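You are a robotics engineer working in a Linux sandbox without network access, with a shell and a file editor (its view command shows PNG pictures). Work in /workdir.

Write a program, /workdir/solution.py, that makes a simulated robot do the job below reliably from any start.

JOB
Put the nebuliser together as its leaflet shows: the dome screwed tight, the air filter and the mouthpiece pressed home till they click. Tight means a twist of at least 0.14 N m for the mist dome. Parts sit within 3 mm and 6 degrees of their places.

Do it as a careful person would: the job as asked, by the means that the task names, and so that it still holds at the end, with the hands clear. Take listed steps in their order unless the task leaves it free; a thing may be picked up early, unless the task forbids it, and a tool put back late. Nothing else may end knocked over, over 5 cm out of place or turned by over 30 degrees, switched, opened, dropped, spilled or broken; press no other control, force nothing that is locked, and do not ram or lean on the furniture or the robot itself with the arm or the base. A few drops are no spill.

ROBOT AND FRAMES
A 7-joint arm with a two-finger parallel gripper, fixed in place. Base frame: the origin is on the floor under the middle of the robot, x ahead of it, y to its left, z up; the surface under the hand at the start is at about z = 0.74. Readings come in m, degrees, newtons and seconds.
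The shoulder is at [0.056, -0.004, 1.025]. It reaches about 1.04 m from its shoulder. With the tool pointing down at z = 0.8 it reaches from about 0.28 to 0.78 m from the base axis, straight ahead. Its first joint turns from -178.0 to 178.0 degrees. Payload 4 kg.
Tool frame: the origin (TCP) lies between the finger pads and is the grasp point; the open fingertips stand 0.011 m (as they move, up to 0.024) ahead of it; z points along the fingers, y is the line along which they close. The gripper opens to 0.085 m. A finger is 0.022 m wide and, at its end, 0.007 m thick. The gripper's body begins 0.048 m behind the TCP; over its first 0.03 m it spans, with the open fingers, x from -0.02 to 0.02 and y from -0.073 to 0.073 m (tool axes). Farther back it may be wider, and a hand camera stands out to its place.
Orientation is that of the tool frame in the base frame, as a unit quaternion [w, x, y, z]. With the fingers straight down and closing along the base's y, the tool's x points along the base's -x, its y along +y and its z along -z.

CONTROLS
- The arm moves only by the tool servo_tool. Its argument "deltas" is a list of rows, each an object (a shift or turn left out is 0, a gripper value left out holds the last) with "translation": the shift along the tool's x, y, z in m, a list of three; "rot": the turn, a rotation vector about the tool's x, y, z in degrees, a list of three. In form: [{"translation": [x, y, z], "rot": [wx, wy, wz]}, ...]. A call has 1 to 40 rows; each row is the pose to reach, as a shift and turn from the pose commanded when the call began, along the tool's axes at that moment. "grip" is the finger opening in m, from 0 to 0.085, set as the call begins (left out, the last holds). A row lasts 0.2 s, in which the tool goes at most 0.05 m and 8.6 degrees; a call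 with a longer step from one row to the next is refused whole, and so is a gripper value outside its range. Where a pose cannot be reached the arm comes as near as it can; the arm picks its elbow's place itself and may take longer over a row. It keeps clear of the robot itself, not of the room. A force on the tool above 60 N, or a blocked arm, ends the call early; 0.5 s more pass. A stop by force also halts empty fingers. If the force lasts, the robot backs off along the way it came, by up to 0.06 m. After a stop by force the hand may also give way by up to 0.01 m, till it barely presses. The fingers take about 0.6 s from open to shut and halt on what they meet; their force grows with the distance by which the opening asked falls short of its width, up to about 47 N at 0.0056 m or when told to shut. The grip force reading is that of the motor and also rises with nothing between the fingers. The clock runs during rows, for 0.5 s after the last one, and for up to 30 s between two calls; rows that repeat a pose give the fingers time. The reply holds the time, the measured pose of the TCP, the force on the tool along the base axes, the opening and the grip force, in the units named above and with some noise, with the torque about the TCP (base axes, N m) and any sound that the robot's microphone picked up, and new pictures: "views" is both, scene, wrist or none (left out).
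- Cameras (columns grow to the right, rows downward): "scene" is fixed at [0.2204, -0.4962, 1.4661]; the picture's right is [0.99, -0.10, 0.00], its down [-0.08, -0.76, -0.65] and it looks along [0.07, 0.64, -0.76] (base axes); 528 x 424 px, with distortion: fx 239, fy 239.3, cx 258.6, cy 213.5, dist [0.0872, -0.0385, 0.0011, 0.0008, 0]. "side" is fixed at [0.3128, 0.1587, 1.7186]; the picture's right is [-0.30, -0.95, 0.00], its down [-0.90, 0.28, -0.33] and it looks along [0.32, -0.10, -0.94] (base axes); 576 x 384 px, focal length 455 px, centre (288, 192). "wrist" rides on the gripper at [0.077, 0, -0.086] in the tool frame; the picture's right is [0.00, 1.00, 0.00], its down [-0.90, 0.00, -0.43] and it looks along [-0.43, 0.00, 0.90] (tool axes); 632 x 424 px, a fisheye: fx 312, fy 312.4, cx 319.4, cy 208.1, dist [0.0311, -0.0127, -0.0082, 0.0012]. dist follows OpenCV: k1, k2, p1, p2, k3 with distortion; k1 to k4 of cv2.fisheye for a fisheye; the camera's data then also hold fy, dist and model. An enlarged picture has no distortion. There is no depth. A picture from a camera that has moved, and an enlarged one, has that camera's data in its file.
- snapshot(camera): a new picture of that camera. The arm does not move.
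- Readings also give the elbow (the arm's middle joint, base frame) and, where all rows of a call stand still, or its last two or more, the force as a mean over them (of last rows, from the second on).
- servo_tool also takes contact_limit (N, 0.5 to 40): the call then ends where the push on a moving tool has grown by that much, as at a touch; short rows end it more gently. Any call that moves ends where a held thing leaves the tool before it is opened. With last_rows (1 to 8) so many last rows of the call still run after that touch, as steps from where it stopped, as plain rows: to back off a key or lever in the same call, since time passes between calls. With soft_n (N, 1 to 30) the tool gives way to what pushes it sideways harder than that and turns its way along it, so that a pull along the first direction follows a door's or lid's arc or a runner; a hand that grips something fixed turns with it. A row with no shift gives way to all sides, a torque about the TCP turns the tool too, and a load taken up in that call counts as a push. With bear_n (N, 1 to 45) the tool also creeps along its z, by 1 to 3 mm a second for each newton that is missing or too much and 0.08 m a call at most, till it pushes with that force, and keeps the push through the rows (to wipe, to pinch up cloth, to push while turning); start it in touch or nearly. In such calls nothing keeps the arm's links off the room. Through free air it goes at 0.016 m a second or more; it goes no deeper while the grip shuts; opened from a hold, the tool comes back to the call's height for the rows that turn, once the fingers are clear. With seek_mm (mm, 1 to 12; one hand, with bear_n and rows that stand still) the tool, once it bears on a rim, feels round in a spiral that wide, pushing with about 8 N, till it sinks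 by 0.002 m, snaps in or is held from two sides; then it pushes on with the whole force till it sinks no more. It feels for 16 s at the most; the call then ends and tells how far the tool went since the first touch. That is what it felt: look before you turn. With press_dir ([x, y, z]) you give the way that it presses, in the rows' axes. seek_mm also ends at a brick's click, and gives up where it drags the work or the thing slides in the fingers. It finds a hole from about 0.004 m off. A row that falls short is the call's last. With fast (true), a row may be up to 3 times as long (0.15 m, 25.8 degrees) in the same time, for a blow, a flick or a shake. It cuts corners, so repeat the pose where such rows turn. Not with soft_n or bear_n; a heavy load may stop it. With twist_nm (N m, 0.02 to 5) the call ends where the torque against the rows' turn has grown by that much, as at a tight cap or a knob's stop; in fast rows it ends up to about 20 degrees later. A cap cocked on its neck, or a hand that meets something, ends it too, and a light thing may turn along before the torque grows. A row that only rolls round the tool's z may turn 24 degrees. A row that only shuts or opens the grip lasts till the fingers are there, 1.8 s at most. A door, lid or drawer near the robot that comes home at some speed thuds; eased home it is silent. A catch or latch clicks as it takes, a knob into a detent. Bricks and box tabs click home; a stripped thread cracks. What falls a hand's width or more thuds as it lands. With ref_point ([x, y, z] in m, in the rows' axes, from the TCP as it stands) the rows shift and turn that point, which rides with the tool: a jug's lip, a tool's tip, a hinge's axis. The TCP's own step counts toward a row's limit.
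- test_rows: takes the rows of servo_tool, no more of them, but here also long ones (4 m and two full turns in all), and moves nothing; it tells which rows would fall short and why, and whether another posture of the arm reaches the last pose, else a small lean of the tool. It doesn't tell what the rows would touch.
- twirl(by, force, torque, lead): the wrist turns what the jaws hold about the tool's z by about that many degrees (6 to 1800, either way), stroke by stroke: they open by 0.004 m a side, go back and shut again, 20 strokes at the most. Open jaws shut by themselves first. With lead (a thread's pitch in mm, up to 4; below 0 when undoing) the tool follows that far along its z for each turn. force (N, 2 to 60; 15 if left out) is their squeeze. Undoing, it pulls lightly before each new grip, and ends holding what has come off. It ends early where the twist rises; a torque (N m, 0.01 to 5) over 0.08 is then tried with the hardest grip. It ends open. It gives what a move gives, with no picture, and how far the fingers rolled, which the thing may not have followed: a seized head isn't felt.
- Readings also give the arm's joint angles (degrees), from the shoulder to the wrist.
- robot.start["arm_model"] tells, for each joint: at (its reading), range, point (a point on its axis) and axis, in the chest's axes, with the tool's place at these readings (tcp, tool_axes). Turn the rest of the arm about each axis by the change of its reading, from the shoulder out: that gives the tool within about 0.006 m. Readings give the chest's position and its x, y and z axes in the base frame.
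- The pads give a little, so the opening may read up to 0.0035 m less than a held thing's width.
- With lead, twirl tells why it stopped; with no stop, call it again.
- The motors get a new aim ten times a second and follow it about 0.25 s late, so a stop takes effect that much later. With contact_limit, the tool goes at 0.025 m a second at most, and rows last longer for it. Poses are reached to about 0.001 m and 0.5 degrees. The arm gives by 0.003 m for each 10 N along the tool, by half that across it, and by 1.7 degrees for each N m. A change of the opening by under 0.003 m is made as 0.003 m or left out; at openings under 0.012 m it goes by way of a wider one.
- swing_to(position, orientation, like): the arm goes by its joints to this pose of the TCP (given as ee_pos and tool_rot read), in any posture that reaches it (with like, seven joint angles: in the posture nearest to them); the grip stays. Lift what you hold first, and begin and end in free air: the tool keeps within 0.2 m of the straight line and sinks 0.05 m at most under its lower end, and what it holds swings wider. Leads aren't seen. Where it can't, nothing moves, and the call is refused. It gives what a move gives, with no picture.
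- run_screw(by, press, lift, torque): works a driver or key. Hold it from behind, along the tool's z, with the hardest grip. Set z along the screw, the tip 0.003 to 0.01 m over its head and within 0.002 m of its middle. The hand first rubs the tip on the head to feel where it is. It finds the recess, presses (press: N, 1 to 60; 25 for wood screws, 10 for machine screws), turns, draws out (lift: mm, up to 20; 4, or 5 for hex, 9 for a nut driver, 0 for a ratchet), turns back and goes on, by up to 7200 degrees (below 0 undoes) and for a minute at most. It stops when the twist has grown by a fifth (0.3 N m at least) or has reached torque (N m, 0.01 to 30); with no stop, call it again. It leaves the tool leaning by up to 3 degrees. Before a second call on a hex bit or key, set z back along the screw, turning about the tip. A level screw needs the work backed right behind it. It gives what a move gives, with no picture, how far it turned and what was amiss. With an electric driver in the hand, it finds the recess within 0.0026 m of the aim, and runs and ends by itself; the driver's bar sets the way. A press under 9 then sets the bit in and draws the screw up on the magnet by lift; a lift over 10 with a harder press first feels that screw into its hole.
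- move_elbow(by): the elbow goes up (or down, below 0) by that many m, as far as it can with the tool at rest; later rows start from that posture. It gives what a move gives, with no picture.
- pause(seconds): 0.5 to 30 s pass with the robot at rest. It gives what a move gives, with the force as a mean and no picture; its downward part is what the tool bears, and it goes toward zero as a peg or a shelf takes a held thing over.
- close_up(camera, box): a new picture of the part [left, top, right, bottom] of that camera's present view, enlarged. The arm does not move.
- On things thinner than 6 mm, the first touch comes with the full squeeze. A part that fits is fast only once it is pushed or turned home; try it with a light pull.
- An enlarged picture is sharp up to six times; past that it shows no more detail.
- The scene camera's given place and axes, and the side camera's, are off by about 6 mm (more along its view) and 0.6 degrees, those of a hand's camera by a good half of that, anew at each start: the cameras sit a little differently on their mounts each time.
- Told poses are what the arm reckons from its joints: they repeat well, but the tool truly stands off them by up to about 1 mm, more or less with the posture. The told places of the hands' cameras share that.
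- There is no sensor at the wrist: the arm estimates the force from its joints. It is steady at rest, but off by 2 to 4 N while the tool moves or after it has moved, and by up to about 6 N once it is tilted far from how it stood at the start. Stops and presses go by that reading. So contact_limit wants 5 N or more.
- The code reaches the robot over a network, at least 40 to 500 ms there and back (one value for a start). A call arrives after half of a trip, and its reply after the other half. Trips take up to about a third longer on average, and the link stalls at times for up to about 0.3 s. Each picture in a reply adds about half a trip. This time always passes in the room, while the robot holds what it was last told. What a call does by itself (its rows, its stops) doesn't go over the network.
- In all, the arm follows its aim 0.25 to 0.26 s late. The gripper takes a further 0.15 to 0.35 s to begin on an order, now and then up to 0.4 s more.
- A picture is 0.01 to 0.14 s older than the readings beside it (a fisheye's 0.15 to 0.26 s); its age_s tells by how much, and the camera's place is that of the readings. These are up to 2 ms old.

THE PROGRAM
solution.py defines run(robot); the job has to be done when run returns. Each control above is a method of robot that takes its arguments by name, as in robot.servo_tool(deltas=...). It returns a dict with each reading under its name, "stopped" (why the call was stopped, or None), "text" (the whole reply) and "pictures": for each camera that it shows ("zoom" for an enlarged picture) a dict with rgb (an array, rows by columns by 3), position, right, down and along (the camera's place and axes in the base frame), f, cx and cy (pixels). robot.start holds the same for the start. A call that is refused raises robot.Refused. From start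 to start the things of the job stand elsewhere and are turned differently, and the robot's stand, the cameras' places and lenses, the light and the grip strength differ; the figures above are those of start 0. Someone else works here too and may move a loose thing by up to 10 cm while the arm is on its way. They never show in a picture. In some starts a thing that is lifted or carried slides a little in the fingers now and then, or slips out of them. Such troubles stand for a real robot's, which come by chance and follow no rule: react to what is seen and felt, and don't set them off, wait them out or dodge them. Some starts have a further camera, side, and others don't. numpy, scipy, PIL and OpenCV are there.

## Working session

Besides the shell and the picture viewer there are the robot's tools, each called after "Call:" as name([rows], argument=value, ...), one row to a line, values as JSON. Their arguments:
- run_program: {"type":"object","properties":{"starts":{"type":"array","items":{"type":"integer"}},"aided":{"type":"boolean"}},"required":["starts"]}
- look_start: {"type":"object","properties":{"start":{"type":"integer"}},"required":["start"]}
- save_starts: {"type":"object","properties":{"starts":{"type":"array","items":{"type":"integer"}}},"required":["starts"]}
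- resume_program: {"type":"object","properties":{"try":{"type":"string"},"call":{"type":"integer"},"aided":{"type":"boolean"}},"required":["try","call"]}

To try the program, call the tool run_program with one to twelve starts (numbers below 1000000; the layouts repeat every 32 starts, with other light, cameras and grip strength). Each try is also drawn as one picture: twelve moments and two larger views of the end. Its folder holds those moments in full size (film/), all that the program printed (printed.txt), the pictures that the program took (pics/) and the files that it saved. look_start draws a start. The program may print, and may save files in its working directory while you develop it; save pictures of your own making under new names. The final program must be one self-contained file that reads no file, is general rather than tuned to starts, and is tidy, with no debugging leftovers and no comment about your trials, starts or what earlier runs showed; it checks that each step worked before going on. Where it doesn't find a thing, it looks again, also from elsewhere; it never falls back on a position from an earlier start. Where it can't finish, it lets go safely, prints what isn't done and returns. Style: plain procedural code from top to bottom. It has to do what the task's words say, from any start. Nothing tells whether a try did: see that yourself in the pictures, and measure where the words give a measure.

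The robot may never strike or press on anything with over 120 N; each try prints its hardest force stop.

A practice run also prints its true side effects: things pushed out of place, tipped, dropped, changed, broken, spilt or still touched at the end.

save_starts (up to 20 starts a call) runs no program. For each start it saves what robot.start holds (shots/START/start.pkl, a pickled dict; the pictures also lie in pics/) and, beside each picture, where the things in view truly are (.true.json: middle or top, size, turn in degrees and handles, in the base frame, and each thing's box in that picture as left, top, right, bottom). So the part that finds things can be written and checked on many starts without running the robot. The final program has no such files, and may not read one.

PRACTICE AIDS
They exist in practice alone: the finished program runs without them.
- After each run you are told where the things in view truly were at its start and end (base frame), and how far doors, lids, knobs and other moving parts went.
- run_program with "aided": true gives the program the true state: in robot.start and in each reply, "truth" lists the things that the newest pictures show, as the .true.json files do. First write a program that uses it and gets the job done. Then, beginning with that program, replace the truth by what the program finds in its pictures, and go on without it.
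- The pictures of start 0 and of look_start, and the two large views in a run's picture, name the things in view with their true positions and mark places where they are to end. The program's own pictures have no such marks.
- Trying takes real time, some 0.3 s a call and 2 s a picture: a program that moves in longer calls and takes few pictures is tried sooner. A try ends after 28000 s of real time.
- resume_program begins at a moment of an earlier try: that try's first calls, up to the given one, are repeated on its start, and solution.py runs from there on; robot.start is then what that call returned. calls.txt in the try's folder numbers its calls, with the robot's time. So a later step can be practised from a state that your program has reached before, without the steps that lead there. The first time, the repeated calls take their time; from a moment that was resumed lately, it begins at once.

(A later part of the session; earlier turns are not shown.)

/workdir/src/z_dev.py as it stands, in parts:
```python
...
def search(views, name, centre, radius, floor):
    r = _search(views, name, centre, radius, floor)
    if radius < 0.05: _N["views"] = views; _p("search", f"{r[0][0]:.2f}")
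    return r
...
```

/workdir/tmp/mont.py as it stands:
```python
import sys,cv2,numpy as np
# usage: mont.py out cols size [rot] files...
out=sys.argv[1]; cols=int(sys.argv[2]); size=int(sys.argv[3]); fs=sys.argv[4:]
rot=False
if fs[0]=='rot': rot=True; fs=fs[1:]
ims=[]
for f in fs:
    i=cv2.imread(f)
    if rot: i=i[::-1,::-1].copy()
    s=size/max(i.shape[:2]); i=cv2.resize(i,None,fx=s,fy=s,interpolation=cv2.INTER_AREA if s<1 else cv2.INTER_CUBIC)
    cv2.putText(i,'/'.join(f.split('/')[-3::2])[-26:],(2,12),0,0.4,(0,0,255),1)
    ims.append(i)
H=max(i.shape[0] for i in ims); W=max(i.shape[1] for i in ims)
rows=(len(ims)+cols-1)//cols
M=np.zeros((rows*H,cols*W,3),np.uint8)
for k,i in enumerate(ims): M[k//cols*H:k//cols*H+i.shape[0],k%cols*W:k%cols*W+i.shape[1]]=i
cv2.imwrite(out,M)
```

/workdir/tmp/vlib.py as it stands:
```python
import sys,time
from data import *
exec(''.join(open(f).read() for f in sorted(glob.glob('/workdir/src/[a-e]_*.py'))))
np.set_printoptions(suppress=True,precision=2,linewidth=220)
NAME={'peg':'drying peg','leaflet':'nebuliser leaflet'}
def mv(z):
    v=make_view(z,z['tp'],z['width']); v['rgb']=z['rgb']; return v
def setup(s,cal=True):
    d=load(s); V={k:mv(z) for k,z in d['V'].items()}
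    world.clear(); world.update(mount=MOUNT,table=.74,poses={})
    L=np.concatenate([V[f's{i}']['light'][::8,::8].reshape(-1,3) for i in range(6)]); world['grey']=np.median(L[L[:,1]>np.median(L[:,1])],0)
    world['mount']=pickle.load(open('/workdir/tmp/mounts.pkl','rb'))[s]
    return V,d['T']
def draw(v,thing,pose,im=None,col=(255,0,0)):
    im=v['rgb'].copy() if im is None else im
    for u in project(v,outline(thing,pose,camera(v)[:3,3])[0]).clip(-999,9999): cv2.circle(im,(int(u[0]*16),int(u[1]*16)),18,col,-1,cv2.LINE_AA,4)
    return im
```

```bash
cd /workdir; cat src/e_job.py; cat src/z_dev.py
```

```text
# ---------------------------------------------------------------- the job

# In the leaflet's order. For each part: where its foot comes on the nebuliser, how high
# above that foot the fingers must stay, how far short of its seat it may stop under a light
# push, and how much less than its width the fingers are told.
PARTS = {
    "air filter": {"seat": PORT + Z * 56 * MM, "rim": 14 * MM, "short": 6 * MM, "squeeze": 8 * MM},
    "medicine cup": {"seat": COLLAR + Z * 56 * MM, "rim": 28 * MM, "short": 3 * MM, "squeeze": 5 * MM},
    "mist baffle": {"seat": COLLAR + Z * 89 * MM, "rim": 9 * MM, "short": 3 * MM, "squeeze": 8 * MM},
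    "mist dome": {"seat": COLLAR + Z * 71 * MM, "rim": 10 * MM, "short": 9 * MM, "squeeze": 6 * MM},
    "mouthpiece": {"seat": COLLAR + Z * 136 * MM, "rim": 2 * MM, "short": 9.5 * MM, "squeeze": 8 * MM},
}
CLICKING = ("air filter", "mouthpiece")
LOOSE = ("medicine cup", "mist baffle")
HARD_SQUEEZE = 13 * MM


def seat_of(name):
    return world["poses"]["nebuliser"] @ shift(PARTS[name]["seat"])


def off_seat(name):
    """How far a part is from its seat: sideways, upward, and in degrees."""
    offset = inverse(seat_of(name)) @ world["poses"][name]
    twist = angle(offset[:3, 2], Z) if SHAPES[name]["round"] else np.linalg.norm(turn_of(offset))
    moved = middle_of(name, offset) - SHAPES[name]["middle"]
    return np.linalg.norm(moved[:2]), moved[2], twist


def aims_for(name):
    """Where to bring a part: its seat, else upright on the table, else some other way up there."""
    seat = seat_of(name)
    poses = np.array([seat @ turn(Z * heading) for heading in range(0, 360, 15 if SHAPES[name]["round"] else 360)])
    yield {"poses": poses, "costs": np.zeros(len(poses)), "holds": HOLDS[name][:1 if name in CLICKING else None],
           "floor": seat[2, 3] + PARTS[name]["rim"], "steepest": 23, "home": True}
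    yield from table_aims(name)


def table_aims(name):
    for up in SHAPES[name]["rests"]:
        aim = table_aim(name, up)
        if len(aim["poses"]):
            yield aim


def plan_ahead(name):
    """Mark the places on the table from which a part would get no further, till its best move leads on."""
    map_heights(name)
    for _ in range(8):
        aims = list(aims_for(name))
        for rank, aim in enumerate(aims):
            options = moves(name, world["poses"][name], aim)
            if options:
                break
        if not options or rank == 0 or any(moves(name, options[0][4], aim) for aim in aims[:min(rank, 2)]):
            return
        world["dead ends"].append(options[0][4])


def choose_move(robot, name, aims):
    """The best grasp that serves the first aim that can be served, as (grasp, width, gap).
    Grasps like those that missed before come late."""
    mend_posture(robot)
    map_heights(name)
    for aim in aims:
        options, tried = moves(name, world["poses"][name], aim), []
        options.sort(key=lambda option: option[0] + 3 * sum(np.abs(option[1] @ option[2] - miss).max() < 0.2
                                                            for miss in world["misses"]))
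        for _, pose, grasp, width, end in options:
            tool, back = pose @ grasp, way_back(name, grasp, width)
            if any(np.abs(tool - a).max() + np.abs(end @ grasp - b).max() < 0.4 for a, b in tried):
                continue
            tried.append((tool, end @ grasp))
            gap = GAPS[min(tightness(tool[None], width, back)[0], 1)]
            path = [*route(world["tool"], tool @ shift(-Z * back), width + 2 * gap),
                    *route(tool, end @ grasp, width, load_of(name, grasp))]
            if in_reach(robot, path):
                world["poses"][name] = pose
                return grasp, width, gap
            if len(tried) > 10:
                break
    return None


def reach_for(robot, name, grasp, width, gap):
    """Bring the open fingers round a part, after a last look at it from just before them."""
    thing, pose = SHAPES[name], world["poses"][name]
    back = shift(-Z * way_back(name, grasp, width))
    map_heights()
    set_fingers(robot, width + 2 * gap)
    if not travel(robot, pose @ grasp @ back):
        return False
    view = look_at(robot, middle_of(name, pose), thing["size"] + 0.01)
    lean = 1e-4 if abs(pose[2, 2]) > 0.9999 else 1.5
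    pose = fit([view], thing, pose, (2, 2, 1, lean, lean, 2), floor=floor_under(name, pose))
    if agreement(view, thing, pose) < 0.4:
        return False
    world["poses"][name] = pose
    follow(robot, [pose @ grasp @ back])
    for _ in range(2):
        creep(robot, pose @ grasp, 8)
        if distance_to(pose @ grasp) < 2 * MM:
            return True
    follow(robot, [pose @ grasp @ back])
    return False


def let_go(robot, name, grasp, width, gap):
    set_fingers(robot, width + 2 * gap)
    world["held"] = None
    world["poses"][name] = world["tool"] @ inverse(grasp)
    away = world["tool"] @ shift(-Z * way_back(name, grasp, width))
    follow(robot, [away], 0.015)


def holding(width):
    return not world["slipped"] and width - 6 * MM < world["opening"] < width + 3 * MM


def comes_free(robot, width):
    """Pull lightly on what the fingers hold; if it does not come, ease off again."""
    start = world["tool"]
    if follow(robot, [shift(Z * 16 * MM) @ start], 2 * MM, contact_limit=8) and holding(width):
        follow(robot, [start], 2 * MM)
        return False
    return True


def pick_up(robot, name, grasp, width, gap):
    """Gives "held", "missed", or "fast" for a part that does not come with a light pull."""
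    world["misses"].append(world["poses"][name] @ grasp)
    if not reach_for(robot, name, grasp, width, gap):
        return "missed"
    set_fingers(robot, width - PARTS[name]["squeeze"])
    outcome = "missed" if not holding(width) else "held" if comes_free(robot, width) else "fast"
    if outcome == "held":
        world.update(held=(name, grasp, width, gap, world["poses"].pop(name)), misses=[])
    else:
        let_go(robot, name, grasp, width, gap)
    return outcome


def see_in_hand(view, name, grasp):
    """The grasp as the picture shows it, as (score, grasp). The part may have slid and tipped
    between the pads, most likely straight down."""
    thing, tool, soft = SHAPES[name], view["tool"], softened(view, 1.5)
    slides = grid(span(-16, 16, 0.7), [0], span(-10, 22, 0.7)) @ tool[:3, :3].T
    pad = shift(Z * (fingertips(view["opening"]) - 12 * MM))
    starts = []
    for lean in range(-30, 31, 3):
        pose = tool @ pad @ turn(Y * lean) @ inverse(pad) @ inverse(grasp)
        doubt = 0.06 + 0.003 * np.linalg.norm(slides, axis=1) + 0.007 * abs(lean)
        votes = votes_for(soft, thing, pose, slides * MM) - doubt
        best = votes.argmax()
        starts.append((votes[best], doubt[best], shift(slides[best] * MM) @ pose))
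    down = -tool[:3, :3] @ (tool[2, :3] * (1, 0, 1))
    sunk = [(0, 0.04 * (depth > 0), shift(down * depth * MM) @ tool @ inverse(grasp)) for depth in range(0, 31, 2)]
    found = []
    for _, doubt, pose in sunk + best_first(starts)[:8]:
        pose = fit([view], thing, pose, (2, 0.3, 2, 0.7, 1.5, 0.7 if thing["round"] else 2), 1.5 * MM,
                   axes=tool[:3, :3])
        found.append((agreement(view, thing, pose) - doubt, pose))
    rating, pose = best_first(found)[0]
    return rating, inverse(pose) @ tool


def choose_end(robot, name, grasp, width, aims):
    """For the part as it is held, the best pose at the first aim that can be served."""
    for aim in aims:
        tool = aim["poses"][0] @ grasp
        if (all(hold[3] * MM != width for hold in aim["holds"]) or tilt_of(tool) > aim["steepest"] + 6
                or place(tool, fingers(width, 0))[:, 2].min() < aim["floor"] - MM):
            continue
        for _, _, end, gap in placings(name, aim, [(0, grasp)], width)[:8]:
            if in_reach(robot, route(world["tool"], end @ grasp, width, load_of(name, grasp))):
                return end, gap, aim["home"]
    return None


def press(robot, limit, lowest):
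    """Push straight down, harder step by step, till the part clicks, the push reaches limit or the
    tool sinks to this height. Each step makes up for the arm giving sideways and tipping. Then ease off."""
    start = asked = world["tool"]
    rest = np.array(note(robot.pause(seconds=0.5))["mean force"])
    force = np.zeros(3)
    for _ in range(25):
        if world["fast"] or world["slipped"] or force[2] > limit or world["tool"][2, 3] < lowest:
            break
        aim = shift((world["tool"] - start)[:3, 3] + np.r_[0.3 * force[:2], -3] * MM) @ start
        asked = asked @ inverse(world["tool"]) @ aim
        rows = rows_to(between(world["tool"], aim, 2 * MM) + [aim] * 2)
        force = note(robot.servo_tool(deltas=rows))["ft_force"] - rest
    follow(robot, [world["tool"] @ inverse(asked) @ world["tool"]], 5 * MM)


def lower(robot, tool):
    """Lower the held part till it touches down. Gives how far that is above this pose of the tool."""
    follow(robot, [shift(Z * (world["tool"] - tool)[2, 3]) @ tool])
    short = np.inf
    while short > 2 * MM and not world["slipped"]:
        creep(robot, shift(-Z * 6 * MM) @ tool, 6, 24 * MM)
        before, short = short, (world["tool"] - tool)[2, 3]
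        if short > before - MM:
            break
    return short


def feel_for_opening(robot):
    """Feel round on a rim till the held part sinks in."""
    note(robot.servo_tool(deltas=[{}] * 3, bear_n=10, seek_mm=4, press_dir=(-world["tool"][2, :3]).tolist()))


def set_in(robot, name, tool, width):
    """Set the held part into its seat, and press it home if it clicks. True if it went in."""
    def on_rim():
        return holding(width) and PARTS[name]["short"] < (world["tool"] - tool)[2, 3] < 0.02

    lower(robot, tool)
    if name in CLICKING and holding(width):
        set_fingers(robot, width - HARD_SQUEEZE)
        if on_rim():
            press(robot, 14, tool[2, 3] + PARTS[name]["short"] - MM)
    if on_rim():
        feel_for_opening(robot)
    if (world["tool"] - tool)[2, 3] > PARTS[name]["short"] or not holding(width):
        return False
    if name in CLICKING:
        press(robot, 48, tool[2, 3] - 4 * MM)
    return True


def put_down(robot):
    """Lower what is held till it touches something, and let go."""
    name, grasp, width, gap, _ = world["held"]
    height = place(world["tool"], np.r_[load_of(name, grasp), fingers(width, 0)])[:, 2].min() - TABLE
    lower(robot, shift(-Z * height) @ world["tool"])
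    let_go(robot, name, grasp, width, gap)


def note_fall(name, grasp):
    """Expect a part that left the fingers on whatever lies under them."""
    spot = middle_of(name, world["tool"] @ inverse(grasp))
    floor = world["heights"][2][cells(spot)]
    world["poses"][name] = resting(SHAPES[name], Z, 0, spot, floor if floor < spot[2] else TABLE)
    world["held"] = None


def seat_in_view(view, name, grasp, end):
    """The end pose on the nebuliser as this view shows it, or None if the nebuliser has moved."""
    end = inverse(world["poses"]["nebuliser"]) @ end
    world["poses"][name] = view["tool"] @ inverse(grasp)
    registered = register([view])
    del world["poses"][name]
    if not registered:
        return None
    return view["tool"] @ inverse(registered[0]["tool"]) @ world["poses"]["nebuliser"] @ end


def deliver(robot, aims_of):
    """Carry the held part to the first aim that can be served, put it there and let go."""
    name, grasp, width, gap, origin = world["held"]
    for attempt in range(8):
        if not holding(width):
            break
        mend_posture(robot)
        map_heights()
        choice = choose_end(robot, name, grasp, width, aims_of(name) if attempt < 4 else table_aims(name))
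        end, gap, home = choice or (origin, gap, False)
        load = load_of(name, grasp)
        if not travel(robot, raised([end @ grasp], width, load)[0], load) or not holding(width):
            continue
        spot = (middle_of(name, end) + middle_of(name, world["tool"] @ inverse(grasp))) / 2
        view = look_at(robot, spot, 0.09 if home else 0.06)
        rating, seen = see_in_hand(view, name, grasp)
        if home and rating < 0.48:
            aims_of = table_aims
            continue
        if rating < 0.3:
            break
        slid = np.linalg.norm(turn_of(inverse(grasp) @ seen)) > 5 or np.abs(seen - grasp)[:3, 3].max() > 5 * MM
        grasp = seen
        world["held"] = (name, grasp, width, gap, origin)
        if slid:
            continue
        if home:
            end = seat_in_view(view, name, grasp, end)
            if end is None:
                aims_of = aims_of if locate(robot, "nebuliser") else table_aims
                continue
            done = set_in(robot, name, end @ grasp, width)
        else:
            done = lower(robot, end @ grasp) < 10 * MM and holding(width)
            world["plain"][cells(middle_of(name, end))] &= done
        if done:
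            let_go(robot, name, grasp, width, gap)
            return
        if holding(width):
            follow(robot, [shift(Z * 0.03) @ world["tool"]], 0.01)
    if holding(width):
        put_down(robot)
    else:
        note_fall(name, grasp)
        set_fingers(robot, width + 2 * GAPS[1])


def roll(robot):
    """Turn the tool clockwise by a degree and give the twist that the wrist reads."""
    return note(robot.servo_tool(deltas=[{"rot": [0, 0, 1]}] * 3))["moment"][2]


def screw_dome(robot):
    """Screw the dome down from where it rests on the collar. True once it is tight, which
    shows in the twist at the wrist, or in the heavy nebuliser turning along."""
    name, width = "mist dome", 58.6 * MM
    before = world["poses"]["nebuliser"]
    world["poses"][name] = seat_of(name) @ shift(Z * off_seat(name)[1])
    spins = np.array([shift(Z * 0.04) @ turn(Z * spin) @ DOWN for spin in range(0, 360, 15)])
    grasp = spins[awkwardness(world["poses"][name] @ spins).argmin()]
    if not reach_for(robot, name, grasp, width, 6 * MM):
        return False
    note(robot.twirl(by=1000, force=15, torque=0.2, lead=3))
    idle = max([roll(robot) for _ in range(4)])
    set_fingers(robot, width - 8 * MM)
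    twists = []
    while len(twists) < 13 and sum(twist > 0.4 for twist in twists[-2:]) < 2:
        twists.append(roll(robot) - idle)
    let_go(robot, name, inverse(seat_of(name)) @ world["tool"], width, 6 * MM)
    turned = locate(robot, "nebuliser") and turn_of(inverse(before) @ world["poses"]["nebuliser"])[2] < -3
    world["poses"][name] = seat_of(name)
    return min(twists[-2:]) > 0.4 or turned


def press_on_shoulder(robot):
    """Press the mouthpiece home with the fingertips over the shoulder of its socket, where they
    cannot slide past."""
    name, seat = "mouthpiece", seat_of("mouthpiece")
    aim = dict(next(aims_for(name)), holds=[NECK], floor=seat[2, 3] + 20 * MM)
    move = choose_move(robot, name, [aim])
    if move and reach_for(robot, name, *move):
        grasp, width, _ = move
        set_fingers(robot, width - HARD_SQUEEZE)
        press(robot, 48, (seat @ grasp)[2, 3] - 10 * MM)
        let_go(robot, name, *move)


def make_room(robot, name):
    """Move the nearest other loose part to a bare place. True if one was taken."""
    def apart(other):
        return np.linalg.norm(middle_of(other, world["poses"][other]) - middle_of(name, world["poses"][name]))

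    for other in sorted(set(PARTS) & set(world["poses"]) - {name, *world["fitted"]}, key=apart):
        move = apart(other) < 0.15 and locate(robot, other) and choose_move(robot, other, table_aims(other))
        if move and pick_up(robot, other, *move) == "held":
            deliver(robot, table_aims)
            return True
    return False


def move_part(robot, name):
    """Take a part to its seat, or to the table where one grasp will not do. False if no grasp suits."""
    plan_ahead(name)
    move = choose_move(robot, name, aims_for(name))
    if move is None:
        if not make_room(robot, name):
            find_all(robot, SURVEYS[1])
        return False
    outcome = pick_up(robot, name, *move)
    world["fast"] = outcome == "fast" and name in CLICKING
    if outcome == "held":
        deliver(robot, aims_for)
    elif len(world["misses"]) % 3 == 2:
        find_all(robot, SURVEYS[0])
    return True


def fit_part(robot, name):
    """Work on a part till it is seen in its seat and, unless it lies loose there, is known to be fast."""
    world.update({"fast": False, "misses": [], "dead ends": []})
    pressed, blocked = False, 0
    for _ in range(30):
        if blocked > 4 or not locate(robot, name):
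            return False
        aside, above, twist = off_seat(name)
        if aside < 3 * MM and abs(above) < 3 * MM and twist < 6 and (world["fast"] or name in LOOSE):
            return True
        entered = aside < 5 * MM and abs(above) < 14 * MM and twist < 6
        pressed = name == "mouthpiece" and entered and not pressed
        if pressed:
            world["fast"] = False
            press_on_shoulder(robot)
        elif name == "mist dome" and entered and above < 10 * MM:
            world["fast"] = screw_dome(robot)
        elif not move_part(robot, name):
            blocked += 1
    return False


def assemble(robot):
    get_ready(robot)
    find_all(robot, SURVEYS[0])
    if locate(robot, "nebuliser"):
        for name in PARTS:
            if name in ("mist dome", "mouthpiece"):
                survey(robot, SURVEYS[0])
            if not fit_part(robot, name):
                break
            world["fitted"].append(name)
    swing_home(robot)


def run(robot):
    try:
        assemble(robot)
    except robot.Refused as refusal:
        print("The robot refused a move:", refusal)
        if world["held"]:
            put_down(robot)
    missing = [name for name in PARTS if name not in world["fitted"]]
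    print("Not done: " + ", ".join(missing) if missing else "The nebuliser is assembled.")


# ================= DEV WRAPPER =================
import time as _t, pickle as _pk
np.set_printoptions(suppress=True, precision=1, linewidth=200)
_N = {"n": 0, "depth": 0, "truth": None}
_LOG = open("log.txt", "w")
def _p(*a): print(" " * _N["depth"] + " ".join(str(x) for x in a), file=_LOG, flush=True)
def _fmt(v):
    if isinstance(v, np.ndarray) and v.shape == (4, 4):
        return f"<{v[:3,3]*1000} z{np.round(v[:3,2],2).tolist()} x{np.round(v[:3,0],2).tolist()}>"
    if isinstance(v, list) and v and isinstance(v[0], tuple): v = v[0]
    if isinstance(v, (tuple, list)): return "(" + ",".join(_fmt(x) for x in v[:5]) + ")"
    if isinstance(v, (float, np.floating)): return f"{v:.4f}"
    if isinstance(v, (str, bool, int, np.bool_)) or v is None: return str(v)
    return "."
def _wrap(fn):
    f = globals()[fn]
    def g(*a, **k):
        t = _t.process_time(); _p(">", fn, *[x for x in a if isinstance(x, str)]); _N["depth"] += 1
        try: r = f(*a, **k)
        finally: _N["depth"] -= 1
        _p("<", fn, _fmt(r), f"{_t.process_time()-t:.0f}s"); return r
    globals()[fn] = g
for _f in "get_ready find_all inspect plan_ahead choose_move reach_for pick_up choose_end press press_on_shoulder set_in lower feel_for_opening comes_free make_room search_askew deliver screw_dome fit_part see_in_hand off_seat swing_home".split(): _wrap(_f)
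_agreement = agreement
_mv = make_view
def make_view(picture, *a): return dict(_mv(picture, *a), raw=np.log(picture["rgb"].astype(np.float32) + 8))
def _save(view, thing, pose, tag):
    im = np.clip(np.exp(view["light"]) - 8, 0, 255).astype(np.uint8).copy()
    pts = outline(thing, pose, camera(view)[:3, 3])[0]; sh = in_sight(view, thing, pts)
    for u, s in zip(project(view, pts).clip(-999, 9999), sh):
        cv2.circle(im, (int(u[0] * 16), int(u[1] * 16)), 16, (255, 0, 0) if s else (0, 0, 255), -1, cv2.LINE_AA, 4)
    _pk.dump(dict(rgb=cv2.imencode(".png", np.round(np.exp(view.get("raw", view["light"])) - 8).clip(0, 255).astype(np.uint8))[1], world={k: world[k] for k in ("mount", "grey", "poses")}, pose=pose, prior=_N.get("prior"), **{k: view[k] for k in ("tool", "opening", "f", "centre")}), open(f"v{_N['n']+1:03d}.pkl", "wb"))
    _N["n"] += 1; cv2.imwrite(f"d{_N['n']:03d}_{tag.replace(' ','_')}.jpg", im[..., ::-1])
def agreement(view, thing, pose):
    import sys
    r = _agreement(view, thing, pose); who = sys._getframe(1).f_code.co_name
    if who in ("reach_for",): _save(view, thing, pose, who); _p(who, f"agree {r:.2f} pic {_N['n']}", _fmt(pose))
    return r
_see = see_in_hand
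def see_in_hand(view, name, grasp):
    _N["prior"] = grasp; r = _see(view, name, grasp); g = r[1]
    _save(view, SHAPES[name], view["tool"] @ inverse(g), "hand")
    d = inverse(g) @ grasp
    _p("hand", f"agree {_agreement(view, SHAPES[name], view['tool'] @ inverse(g)):.2f} pic {_N['n']} moved", (place(inverse(g), SHAPES[name]['middle']) - place(inverse(grasp), SHAPES[name]['middle'])) * 1000, turn_of(d)); return r
_search = search
def search(views, name, centre, radius, floor):
    r = _search(views, name, centre, radius, floor)
    if radius < 0.05: _N["views"] = views; _p("search", f"{r[0][0]:.2f}")
    return r
_roll = roll
def roll(robot):
    r = _roll(robot); _N.setdefault("tw", []).append(r); return r
_sd = screw_dome
def screw_dome(robot):
    _N["tw"] = []; r = _sd(robot); _p("twists", _N["tw"]); return r
_inspect = inspect
def inspect(robot, name, pose):
    _N["views"] = []; r = _inspect(robot, name, pose); pose = world["poses"].get(name, pose)
    for v in _N["views"]: _save(v, SHAPES[name], pose, name)
    _p("seen" if r else "UNSEEN", name, f"{score(_N['views'], name, pose) if _N['views'] else -1:.2f} pic {_N['n']}", _fmt(pose), "mid", middle_of(name, pose) * 1000); return r
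class _R:
    def __init__(s, r): s.r = r; s.start = r.start; s.Refused = r.Refused; s.n = 0
    def __getattr__(s, k):
        def f(**a):
            r = getattr(s.r, k)(**a); s.n += 1
            if k == "test_rows":
                if "would fall short" in r: _p("! test", str(r["would fall short"])[:160])
            elif "ee_pos" in r and (r.get("stopped") or "heard" in r["text"] or "contact_limit" in a or "short" in r["text"] or k != "servo_tool" or abs(r["ft_force"][2]) > 9) and k != "close_up":
                _p("!", s.n, k, r["ee_pos"], "F", r["ft_force"], "w", r["width"], "q", [round(q) for q in r["joint angles"]], str(r.get("stopped"))[:70], [l for l in r["text"].split("\n") if "heard" in l or "short" in l])
            return r
        return f
_run = run
def run(robot):
    _run(_R(robot))
```

```bash
cd /workdir; cat tmp/lg.sh; cat tmp/sub.py; ls exp
```

```text
#!/bin/bash
f=/workdir/runs/$1/log.txt; [ -f $f ] || f=/workdir/runs/$1/printed.txt
grep -v "^ *> \|^ *search\|< inspect\|< see_in_hand\|< reach_for True\|swing\|< lower\|< comes_free True\|off_seat\|pick_up held\|deliver False" $f | sed -E 's/^ +//; s/ None \[\]//; s/stopped in row ([0-9]+): the force on the tool changed.*/TOUCH\1/; s/servo_tool //; s/ q \[[^]]*\]//; s/ [0-9]+s$//; s/ mid \[.*//; s/^! test row [0-9, ]*\(row [0-9]*: ([^(;]*).*/! test \1/; s/out of reach, approached as far as the arm can/OOR/; s/ \(1 is at the shoulder\)//; s/-0\.0\b/0/g; s/\b0\.0\b/0/g; s/, /,/g' | grep -v "^! [0-9]* \[.*F \[[^]]*\] w [0-9.]*$" | uniq | cut -c1-150
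def sub(f,a,b,n=1):
    f='/workdir/src/'+f; s=open(f).read(); assert a in s,(f,a); open(f,'w').write(s.replace(a,b,n))
def redef(f,name,new):
    import re
    f='/workdir/src/'+f; s=open(f).read(); m=re.search(r'^def '+name+r'\(.*?(?=^\S|\Z)(?<=\n)',s[0:],re.S|re.M)
    i=s.index('\ndef '+name+'(')+1; j=i+4
    m=re.search(r'\n\n\n\S',s[j:]); j=j+m.start()+1 if m else len(s)
    open(f,'w').write(s[:i]+new.strip('\n')+'\n'+s[j:])
c1.py
e1.py
e2.py
e3.py
e4.py
e5.py
e6.py
e7.py
e8.py
h.py
s1.py
s2.py
s3.py
s4.py
```

```bash
cd /workdir; bash tmp/lg.sh 036_start43 2>&1 | cut -c1-220 | head -150
```

```text
< get_ready None
< find_all None
seen nebuliser 0.93 pic 2 <[576.8  25.5 739.8] z[0,0,1.0] x[-0.89,0.46,0]>
seen air filter 0.90 pic 4 <[411.   87.6 740. ] z[0,0,1.0] x[1.0,0,0]>
< plan_ahead None
< choose_move (<[ 1.7  0.4 40.1] z[-0.08,-0.02,-1.0] x[0.96,0.26,-0.09]>,0.0272,0.0080)
reach_for agree 0.92 pic 5 <[411.   87.6 740. ] z[0,0,1.0] x[1.0,0,0]>
< choose_end (<[513.3  29.3 795.8] z[0,0,1.0] x[0.89,-0.46,0]>,0.0080,True)
hand agree 0.81 pic 6 moved [ 0.5 -0.  -0.8] [-0.1  0.5  0. ]
! 61 [0.5149,0.0296,0.8367] F [-0.7,0.5,-1.0] w 0.0269 TOUCH7
! 64 pause [0.5149,0.0296,0.8367] F [-0.3,0.6,-1.6] w 0.0269
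! 70 [0.5147,0.029,0.8354] F [-3.7,-0.4,30.1] w 0.0269 None ['heard: snap']
< press None
< set_in True
< deliver None
seen air filter 0.87 pic 8 <[513.6  29.5 797.2] z[-0.01,-0.01,1.0] x[0.89,-0.46,0]>
< fit_part True
seen medicine cup 0.97 pic 10 <[541.  273.8 740.1] z[0,0,1.0] x[1.0,0,0]>
< plan_ahead None
< choose_move (<[ 0.   0.  52.2] z[0,0,-1.0] x[1.0,0,0]>,0.0420,0.0080)
reach_for agree 0.02 pic 11 <[540.6 275.3 740. ] z[0,0,1.0] x[1.0,0,0]>
< reach_for False
< pick_up missed
< search_askew (0.0685,<[506.8 291.7 779. ] z[-0.67,-0.21,-0.71] x[-0.69,-0.18,0.7]>)
UNSEEN medicine cup 0.01 pic 13 <[541.  273.8 740.1] z[0,0,1.0] x[1.0,0,0]>
< find_all None
seen medicine cup 0.98 pic 15 <[454.  284.6 739.9] z[0,0,1.0] x[1.0,0,0]>
< plan_ahead None
< choose_move (<[ 0.   0.  52.2] z[0,0,-1.0] x[0.97,0.26,0]>,0.0420,0.0080)
reach_for agree 0.97 pic 16 <[454.  285.  740.1] z[0,0,1.0] x[1.0,0,0]>
< choose_end (<[609.3   1.9 796.1] z[0,0,1.0] x[0.89,-0.46,0]>,0.0080,True)
hand agree 0.75 pic 17 moved [-1.2 -0.   3.2] [-0.1 -1.1 -0. ]
! 145 [0.6111,0.0022,0.8499] F [-1.3,0.6,-0.7] w 0.0389 TOUCH10
< set_in True
< deliver None
seen medicine cup 0.97 pic 19 <[611.    2.6 796.3] z[0,-0.01,1.0] x[-0.89,0.46,0]>
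< fit_part True
seen mist baffle 0.96 pic 21 <[413.3 -26.7 740.1] z[0,0,1.0] x[1.0,0,0]>
< plan_ahead None
< choose_move (<[ 0.   0.  35.2] z[0,0,-1.0] x[1.0,0,0]>,0.0128,0.0080)
reach_for agree 0.97 pic 22 <[413.4 -27.  740.1] z[0,0,1.0] x[1.0,0,0]>
< choose_end (<[609.7   2.8 829. ] z[0,0,1.0] x[0.89,-0.46,0]>,0.0080,True)
hand agree 0.87 pic 23 moved [ 0.  -0.1 -1. ] [-0.2  0.2  0. ]
! 182 [0.6104,0.002,0.8636] F [0,0,0.8] w 0.0128 TOUCH6
< set_in True
< deliver None
seen mist baffle 0.93 pic 25 <[609.7   2.4 829.5] z[0,-0.01,1.0] x[0.88,-0.47,-0.01]>
< fit_part True
seen mist dome 0.83 pic 27 <[ 533.7 -152.   769.2] z[-0.75,0.66,0.01] x[0.01,-0.01,1.0]>
< plan_ahead None
< choose_move (<[ 5.7  1.5 22. ] z[-0.84,-0.22,-0.5] x[-0.48,-0.13,0.87]>,0.0586,0.0040)
reach_for agree 0.85 pic 28 <[ 534.5 -152.2  769.9] z[-0.75,0.66,-0.01] x[-0.01,0.01,1.0]>
< choose_end (<[ 670. -280.  740.] z[0,0,1.0] x[-0.87,-0.5,0]>,0.0080,False)
! 239 [0.6503,-0.2689,0.8114] F [1.5,-1.2,-2.6] w 0.0575 None ['OOR: row 5 (row 5: joint 7 at its end; short by 0.003 m and 7.0 degrees)']
! 240 [0.6503,-0.2689,0.8117] F [1.5,-1.2,-2.5] w 0.0575 None ['OOR: row 1 (row 1: joint 7 at its end; short by 0.003 m and 6.0 degrees)']
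! test joint 7 at its end 
! test joint 7 at its 
< choose_end (<[ 680.5 -254.5  769.4] z[-0.5,-0.87,0] x[0,0,1.0]>,0.0080,False)
hand agree 0.73 pic 29 moved [ 2.9 -0.1  3.1] [-0.  -5.3 -0. ]
< choose_end (<[ 670. -280.  740.] z[0,0,1.0] x[-0.87,-0.5,0]>,0.0040,False)
hand agree 0.93 pic 30 moved [-0. -0.  0.] [ 0.  -0.1  0.1]
! 262 [0.6647,-0.2859,0.7612] F [0.2,-2.1,-2.1] w 0.0575 TOUCH4
< deliver None
! 275 move_elbow [0.6097,-0.1783,0.8753] F [0.9,-2.0,0.3] w 0.0668
seen mist dome 0.85 pic 32 <[ 669.  -278.2  740. ] z[0,0,1.0] x[1.0,0,0]>
< plan_ahead None
< choose_move (<[-0.4  0.2 39.4] z[0.15,-0.09,-0.98] x[0.85,-0.49,0.17]>,0.0586,0.0080)
reach_for agree 0.83 pic 33 <[ 668.9 -278.4  740.2] z[0,0,1.0] x[1.0,0,0]>
< choose_end (<[609.7   2.8 811. ] z[0,0,1.0] x[0.98,-0.22,0]>,0.0080,True)
hand agree 0.70 pic 34 moved [ 1.2 -0.  -0.6] [ 0.3 -0.1  0.1]
! 296 [0.6093,0.0034,0.8562] F [-0.1,-0.4,-1.2] w 0.0575 TOUCH8
! 297 [0.6094,0.0034,0.8562] F [-0.8,-0.2,-2.0] w 0.0575 TOUCH5
< set_in True
< deliver None
! 309 move_elbow [0.5171,-0.0677,0.9524] F [1.4,-1.3,-3.1] w 0.0748
seen mist dome 0.90 pic 36 <[609.5   2.  817.6] z[0,0,1.0] x[0.98,-0.21,0]>
reach_for agree 0.61 pic 37 <[610.4   2.2 817.7] z[0,0,1.0] x[-0.88,0.47,0]>
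! 319 twirl [0.6109,0.0017,0.8528] F [-0.8,0.6,-1.3] w 0.0716 the twist at the wrist rose to the torque asked for []
seen nebuliser 0.99 pic 39 <[576.9  25.8 739.7] z[0,0,1.0] x[-0.88,0.48,0]>
< screw_dome True
twists [0.02,-0.01,-0.01,-0.15,0.04,0.03,0.12,0.23,0.3,0.65,0.66]
seen mist dome 0.91 pic 41 <[609.3   1.8 811.3] z[0,0,1.0] x[1.0,0,0]>
< fit_part True
seen mouthpiece 0.78 pic 43 <[ 611.5 -167.5  754.2] z[0.83,0.56,-0.07] x[0,-0.12,-0.99]>
< plan_ahead None
< choose_move (<[-15.3   0.   10. ] z[1.0,0,0] x[0,0,1.0]>,0.0258,0.0080)
reach_for agree 0.92 pic 44 <[ 611.9 -167.9  755.6] z[0.82,0.56,-0.09] x[-0.03,-0.12,-0.99]>
< choose_end (<[ 586.3 -313.1  758.3] z[0.5,0.86,-0.1] x[-0.05,-0.09,-0.99]>,0.0080,False)
hand agree 0.88 pic 45 moved [0.  0.1 0.9] [ 0.5 -0.9  0.6]
! 395 [0.5915,-0.3044,0.7708] F [-0.2,-0.4,-1.0] w 0.0252 TOUCH5
< deliver None
seen mouthpiece 0.88 pic 47 <[ 584.9 -312.8  754.6] z[0.49,0.87,-0.07] x[0.03,-0.1,-0.99]>
< plan_ahead None
< choose_move (<[-17.6   0.   22.6] z[0.91,0,-0.42] x[0.42,0,0.91]>,0.0258,0.0080)
reach_for agree 0.89 pic 48 <[ 585.8 -312.9  755.5] z[0.49,0.87,-0.08] x[0.02,-0.11,-0.99]>
< choose_end (<[ 592.3 -275.5  740. ] z[0,0,1.0] x[0.5,0.87,0]>,0.0080,False)
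hand agree 0.89 pic 49 moved [0.4 0.1 0.7] [-0.1 -0.3  0.2]
! 427 [0.583,-0.2907,0.7633] F [-0.7,-1.3,-2.6] w 0.0256 TOUCH4
< deliver None
seen mouthpiece 0.93 pic 51 <[ 591.7 -274.   740.2] z[0,0,1.0] x[0.52,0.85,0]>
< plan_ahead None
< choose_move (<[ 0.   0.  28.3] z[0,0,-1.0] x[0,-1.0,0]>,0.0258,0.0080)
reach_for agree 0.94 pic 52 <[ 592.  -274.5  740. ] z[0,0,1.0] x[0.51,0.86,0]>
< choose_end (<[608.9   1.9 876. ] z[0,0,1.0] x[-0.88,0.48,0]>,0.0040,True)
hand agree 0.39 pic 53 moved [-0.3  0.2 -0.6] [0.3 0.2 1.3]
< choose_end (<[625.5 172.3 740. ] z[0,0,1.0] x[-0.87,0.5,0]>,0.0080,False)
hand agree 0.51 pic 54 moved [  7.2  -0.  -10.1] [-0.3 -4.1 -1. ]
< choose_end None
hand agree 0.57 pic 55 moved [-0.2 -0.1  0.4] [-0.2 -0.5 -1. ]
! 466 [0.5879,-0.2713,0.7687] F [0.6,-0.7,-2.4] w 0.0252 TOUCH13
! 467 [0.5879,-0.2712,0.7687] F [1.2,0,-1.7] w 0.0252 TOUCH5
< choose_end None
hand agree 0.52 pic 56 moved [ 0.5 -0.  -0.7] [ 0.  -0.3  0.2]
! 473 [0.587,-0.271,0.7689] F [0.1,-1.2,-1.1] w 0.0252 TOUCH12
! 474 [0.5869,-0.2709,0.7689] F [-0.1,-1.2,-1.3] w 0.0252 TOUCH5
< choose_end None
hand agree 0.56 pic 57 moved [ 0.5 -0.1 -0.1] [0.1 0.1 0.1]
! 480 [0.5863,-0.2709,0.7686] F [-0.9,-0.9,-1.9] w 0.0252 TOUCH12
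! 481 [0.5866,-0.2708,0.7685] F [-0.8,-0.5,-0.8] w 0.0252 TOUCH5
< choose_end None
hand agree 0.60 pic 58 moved [ 0.1 -0.  -0.1] [ 0.1 -0.1  0.3]
! 487 [0.5861,-0.2703,0.7686] F [0.9,0,-1.1] w 0.0252 TOUCH12
! 488 [0.5862,-0.2704,0.7686] F [0.8,0.1,-1.9] w 0.0252 TOUCH5
< choose_end None
hand agree 0.56 pic 59 moved [ 0.1 -0.  -0.1] [ 0.  -0.1  0.1]
! 494 [0.5858,-0.2715,0.7685] F [0.1,-0.2,-1.9] w 0.0252 TOUCH12
! 495 [0.5861,-0.2706,0.7685] F [-0.1,-1.4,-1.1] w 0.0252 TOUCH5
< choose_end None
hand agree 0.54 pic 60 moved [-0.  -0.   0.2] [-0.  -0.2 -0.2]
! 501 [0.5866,-0.271,0.7683] F [0.4,-1.0,-1.8] w 0.0252 TOUCH13
! 502 [0.5862,-0.2719,0.7686] F [0.9,-0.7,-1.4] w 0.0252 TOUCH5
! 505 [0.5859,-0.2716,0.7683] F [-0.6,-1.6,-1.7] w 0.0252 TOUCH16
! 506 [0.5859,-0.2716,0.7683] F [0.1,-1.3,-1.6] w 0.0252 TOUCH5
< deliver None
seen mouthpiece 0.92 pic 62 <[ 586.6 -271.8  740.1] z[0,0,1.0] x[0.36,0.93,0]>
< plan_ahead None
< choose_move (<[ 0.   0.  28.3] z[0,0,-1.0] x[0,-1.0,0]>,0.0258,0.0080)
reach_for agree 0.97 pic 63 <[ 586.6 -272.1  740. ] z[0,0,1.0] x[0.35,0.94,0]>
< choose_end (<[608.9   1.9 876. ] z[0,0,1.0] x[-0.88,0.48,0]>,0.0040,True)
hand agree 0.93 pic 64 moved [ 0.2 -0.2 -1.3] [-0.2 -0.3 -1. ]
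! 536 [0.61,0.0012,0.9148] F [0.6,-0.7,0.4] w 0.0256 TOUCH16
! 537 [0.6103,0.0013,0.9091] F [0.5,-1.0,-0.9] w 0.0256 TOUCH9
! 538 [0.6102,0.0013,0.9091] F [1.0,-1.1,-0.9] w 0.0256 TOUCH5
! 541 pause [0.6102,0.0013,0.9091] F [0.1,-1.0,-1.4] w 0.0256
! 546 [0.6101,0.0015,0.9036] F [-1.9,-2.2,12.0] w 0.0256 None ['heard: snap']
< press None
< set_in True
< deliver None
seen mouthpiece 0.82 pic 66 <[610.2   2.3 876.2] z[-0.01,-0.02,1.0] x[-0.88,0.48,0]>
< fit_part True
```

```bash
cd /workdir; python tmp/mont.py tmp/m.png 3 520 runs/036_start43/d05[2-5]*.jpg runs/036_start43/d06[34]*.jpg; ls runs/036_start43 | head -20
```

```text
calls.txt
d001_nebuliser.jpg
d002_nebuliser.jpg
d003_air_filter.jpg
d004_air_filter.jpg
d005_reach_for.jpg
d006_hand.jpg
d007_air_filter.jpg
d008_air_filter.jpg
d009_medicine_cup.jpg
d010_medicine_cup.jpg
d011_reach_for.jpg
d012_medicine_cup.jpg
d013_medicine_cup.jpg
d014_medicine_cup.jpg
d015_medicine_cup.jpg
d016_reach_for.jpg
d017_hand.jpg
d018_medicine_cup.jpg
d019_medicine_cup.jpg
```

View /workdir/tmp/m.png

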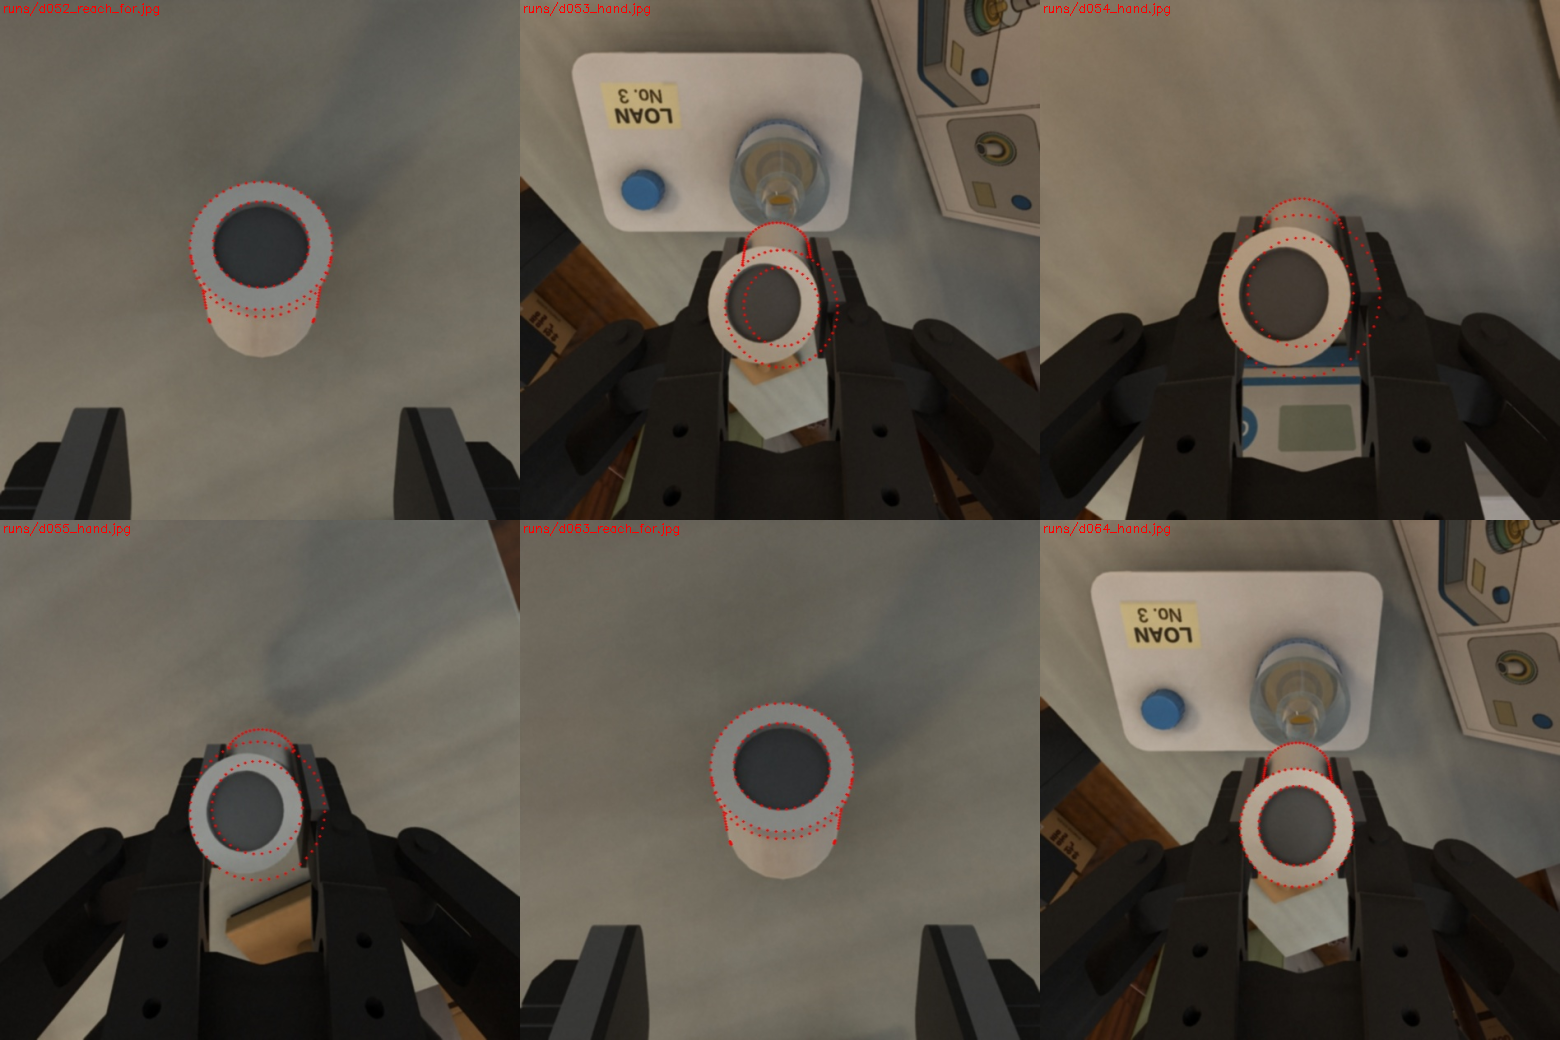

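```bash
cd /workdir; cat tmp/rv.py; cat > tmp/hs.py <<'E'
import glob,re,sys
rows=[]
for r in sorted(glob.glob('runs/02[789]_*')+glob.glob('runs/03*_*')):
    try: L=open(r+'/log.txt').read().split('\n')
    except Exception:
        try: L=open(r+'/printed.txt').read().split('\n')
        except Exception: continue
    name=None;home=None
    for l in L:
        m=re.search(r'> see_in_hand (.*)',l)
        if m: name=m.group(1).strip()
        m=re.search(r'< choose_end .*(True|False)\)',l)
        if m: home=m.group(1)
        m=re.search(r'hand agree ([0-9.]+) pic (\d+) moved (.*)',l)
        if m: rows.append((r,name,home,float(m.group(1)),int(m.group(2)),m.group(3)))
import pickle; pickle.dump(rows,open('tmp/hands.pkl','wb'))
import numpy as np
for n in set(r[1] for r in rows):
    for h in ('True','False'):
        s=sorted(r[3] for r in rows if r[1]==n and r[2]==h)
        if s: print(n,h,len(s),s[:14],'med',np.median(s))
E
python tmp/hs.py
```

```text
from vlib import *
def rv(run,n):
    d=pickle.load(open(f'/workdir/runs/{run}/v{n:03d}.pkl','rb')); rgb=cv2.imdecode(d['rgb'],1)
    world.update(d['world']); world['fitted']=[]
    v=softened({"light":np.log(rgb.astype(np.float32)+8),**{k:d[k] for k in("tool","opening","f","centre")}},1); v['rgb']=rgb
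    return v,d['pose'],d['prior']
def crop(v,thing,pose,im,pad=20):
    u=project(v,place(pose,thing['hull'])); c=(u.min(0)+u.max(0))/2; h=int(np.ptp(u,axis=0).max()/2+pad)
    M=np.float32([[300/h,0,300-c[0]*300/h],[0,300/h,300-c[1]*300/h]]); return cv2.warpAffine(im,M,(600,600),flags=cv2.INTER_CUBIC)
air filter True 40 [0.7, 0.71, 0.71, 0.73, 0.73, 0.74, 0.75, 0.76, 0.77, 0.77, 0.78, 0.78, 0.79, 0.79] med 0.81
air filter False 2 [0.9, 0.91] med 0.905
mist dome True 37 [0.58, 0.59, 0.64, 0.65, 0.67, 0.68, 0.68, 0.69, 0.7, 0.72, 0.74, 0.74, 0.75, 0.75] med 0.77
mist dome False 47 [0.4, 0.62, 0.62, 0.67, 0.71, 0.71, 0.72, 0.73, 0.73, 0.73, 0.74, 0.74, 0.74, 0.74] med 0.83
medicine cup True 39 [0.02, 0.02, 0.51, 0.62, 0.64, 0.67, 0.7, 0.72, 0.75, 0.76, 0.77, 0.77, 0.77, 0.78] med 0.81
medicine cup False 4 [0.01, 0.01, 0.9, 0.95] med 0.455
mouthpiece True 54 [0.31, 0.32, 0.35, 0.37, 0.39, 0.44, 0.53, 0.55, 0.55, 0.59, 0.59, 0.61, 0.62, 0.63] med 0.705
mouthpiece False 88 [0.19, 0.34, 0.43, 0.45, 0.47, 0.51, 0.51, 0.52, 0.54, 0.56, 0.56, 0.57, 0.58, 0.6] med 0.82
mist baffle True 38 [0.78, 0.79, 0.8, 0.81, 0.82, 0.82, 0.83, 0.83, 0.83, 0.83, 0.84, 0.84, 0.84, 0.85] med 0.86
```

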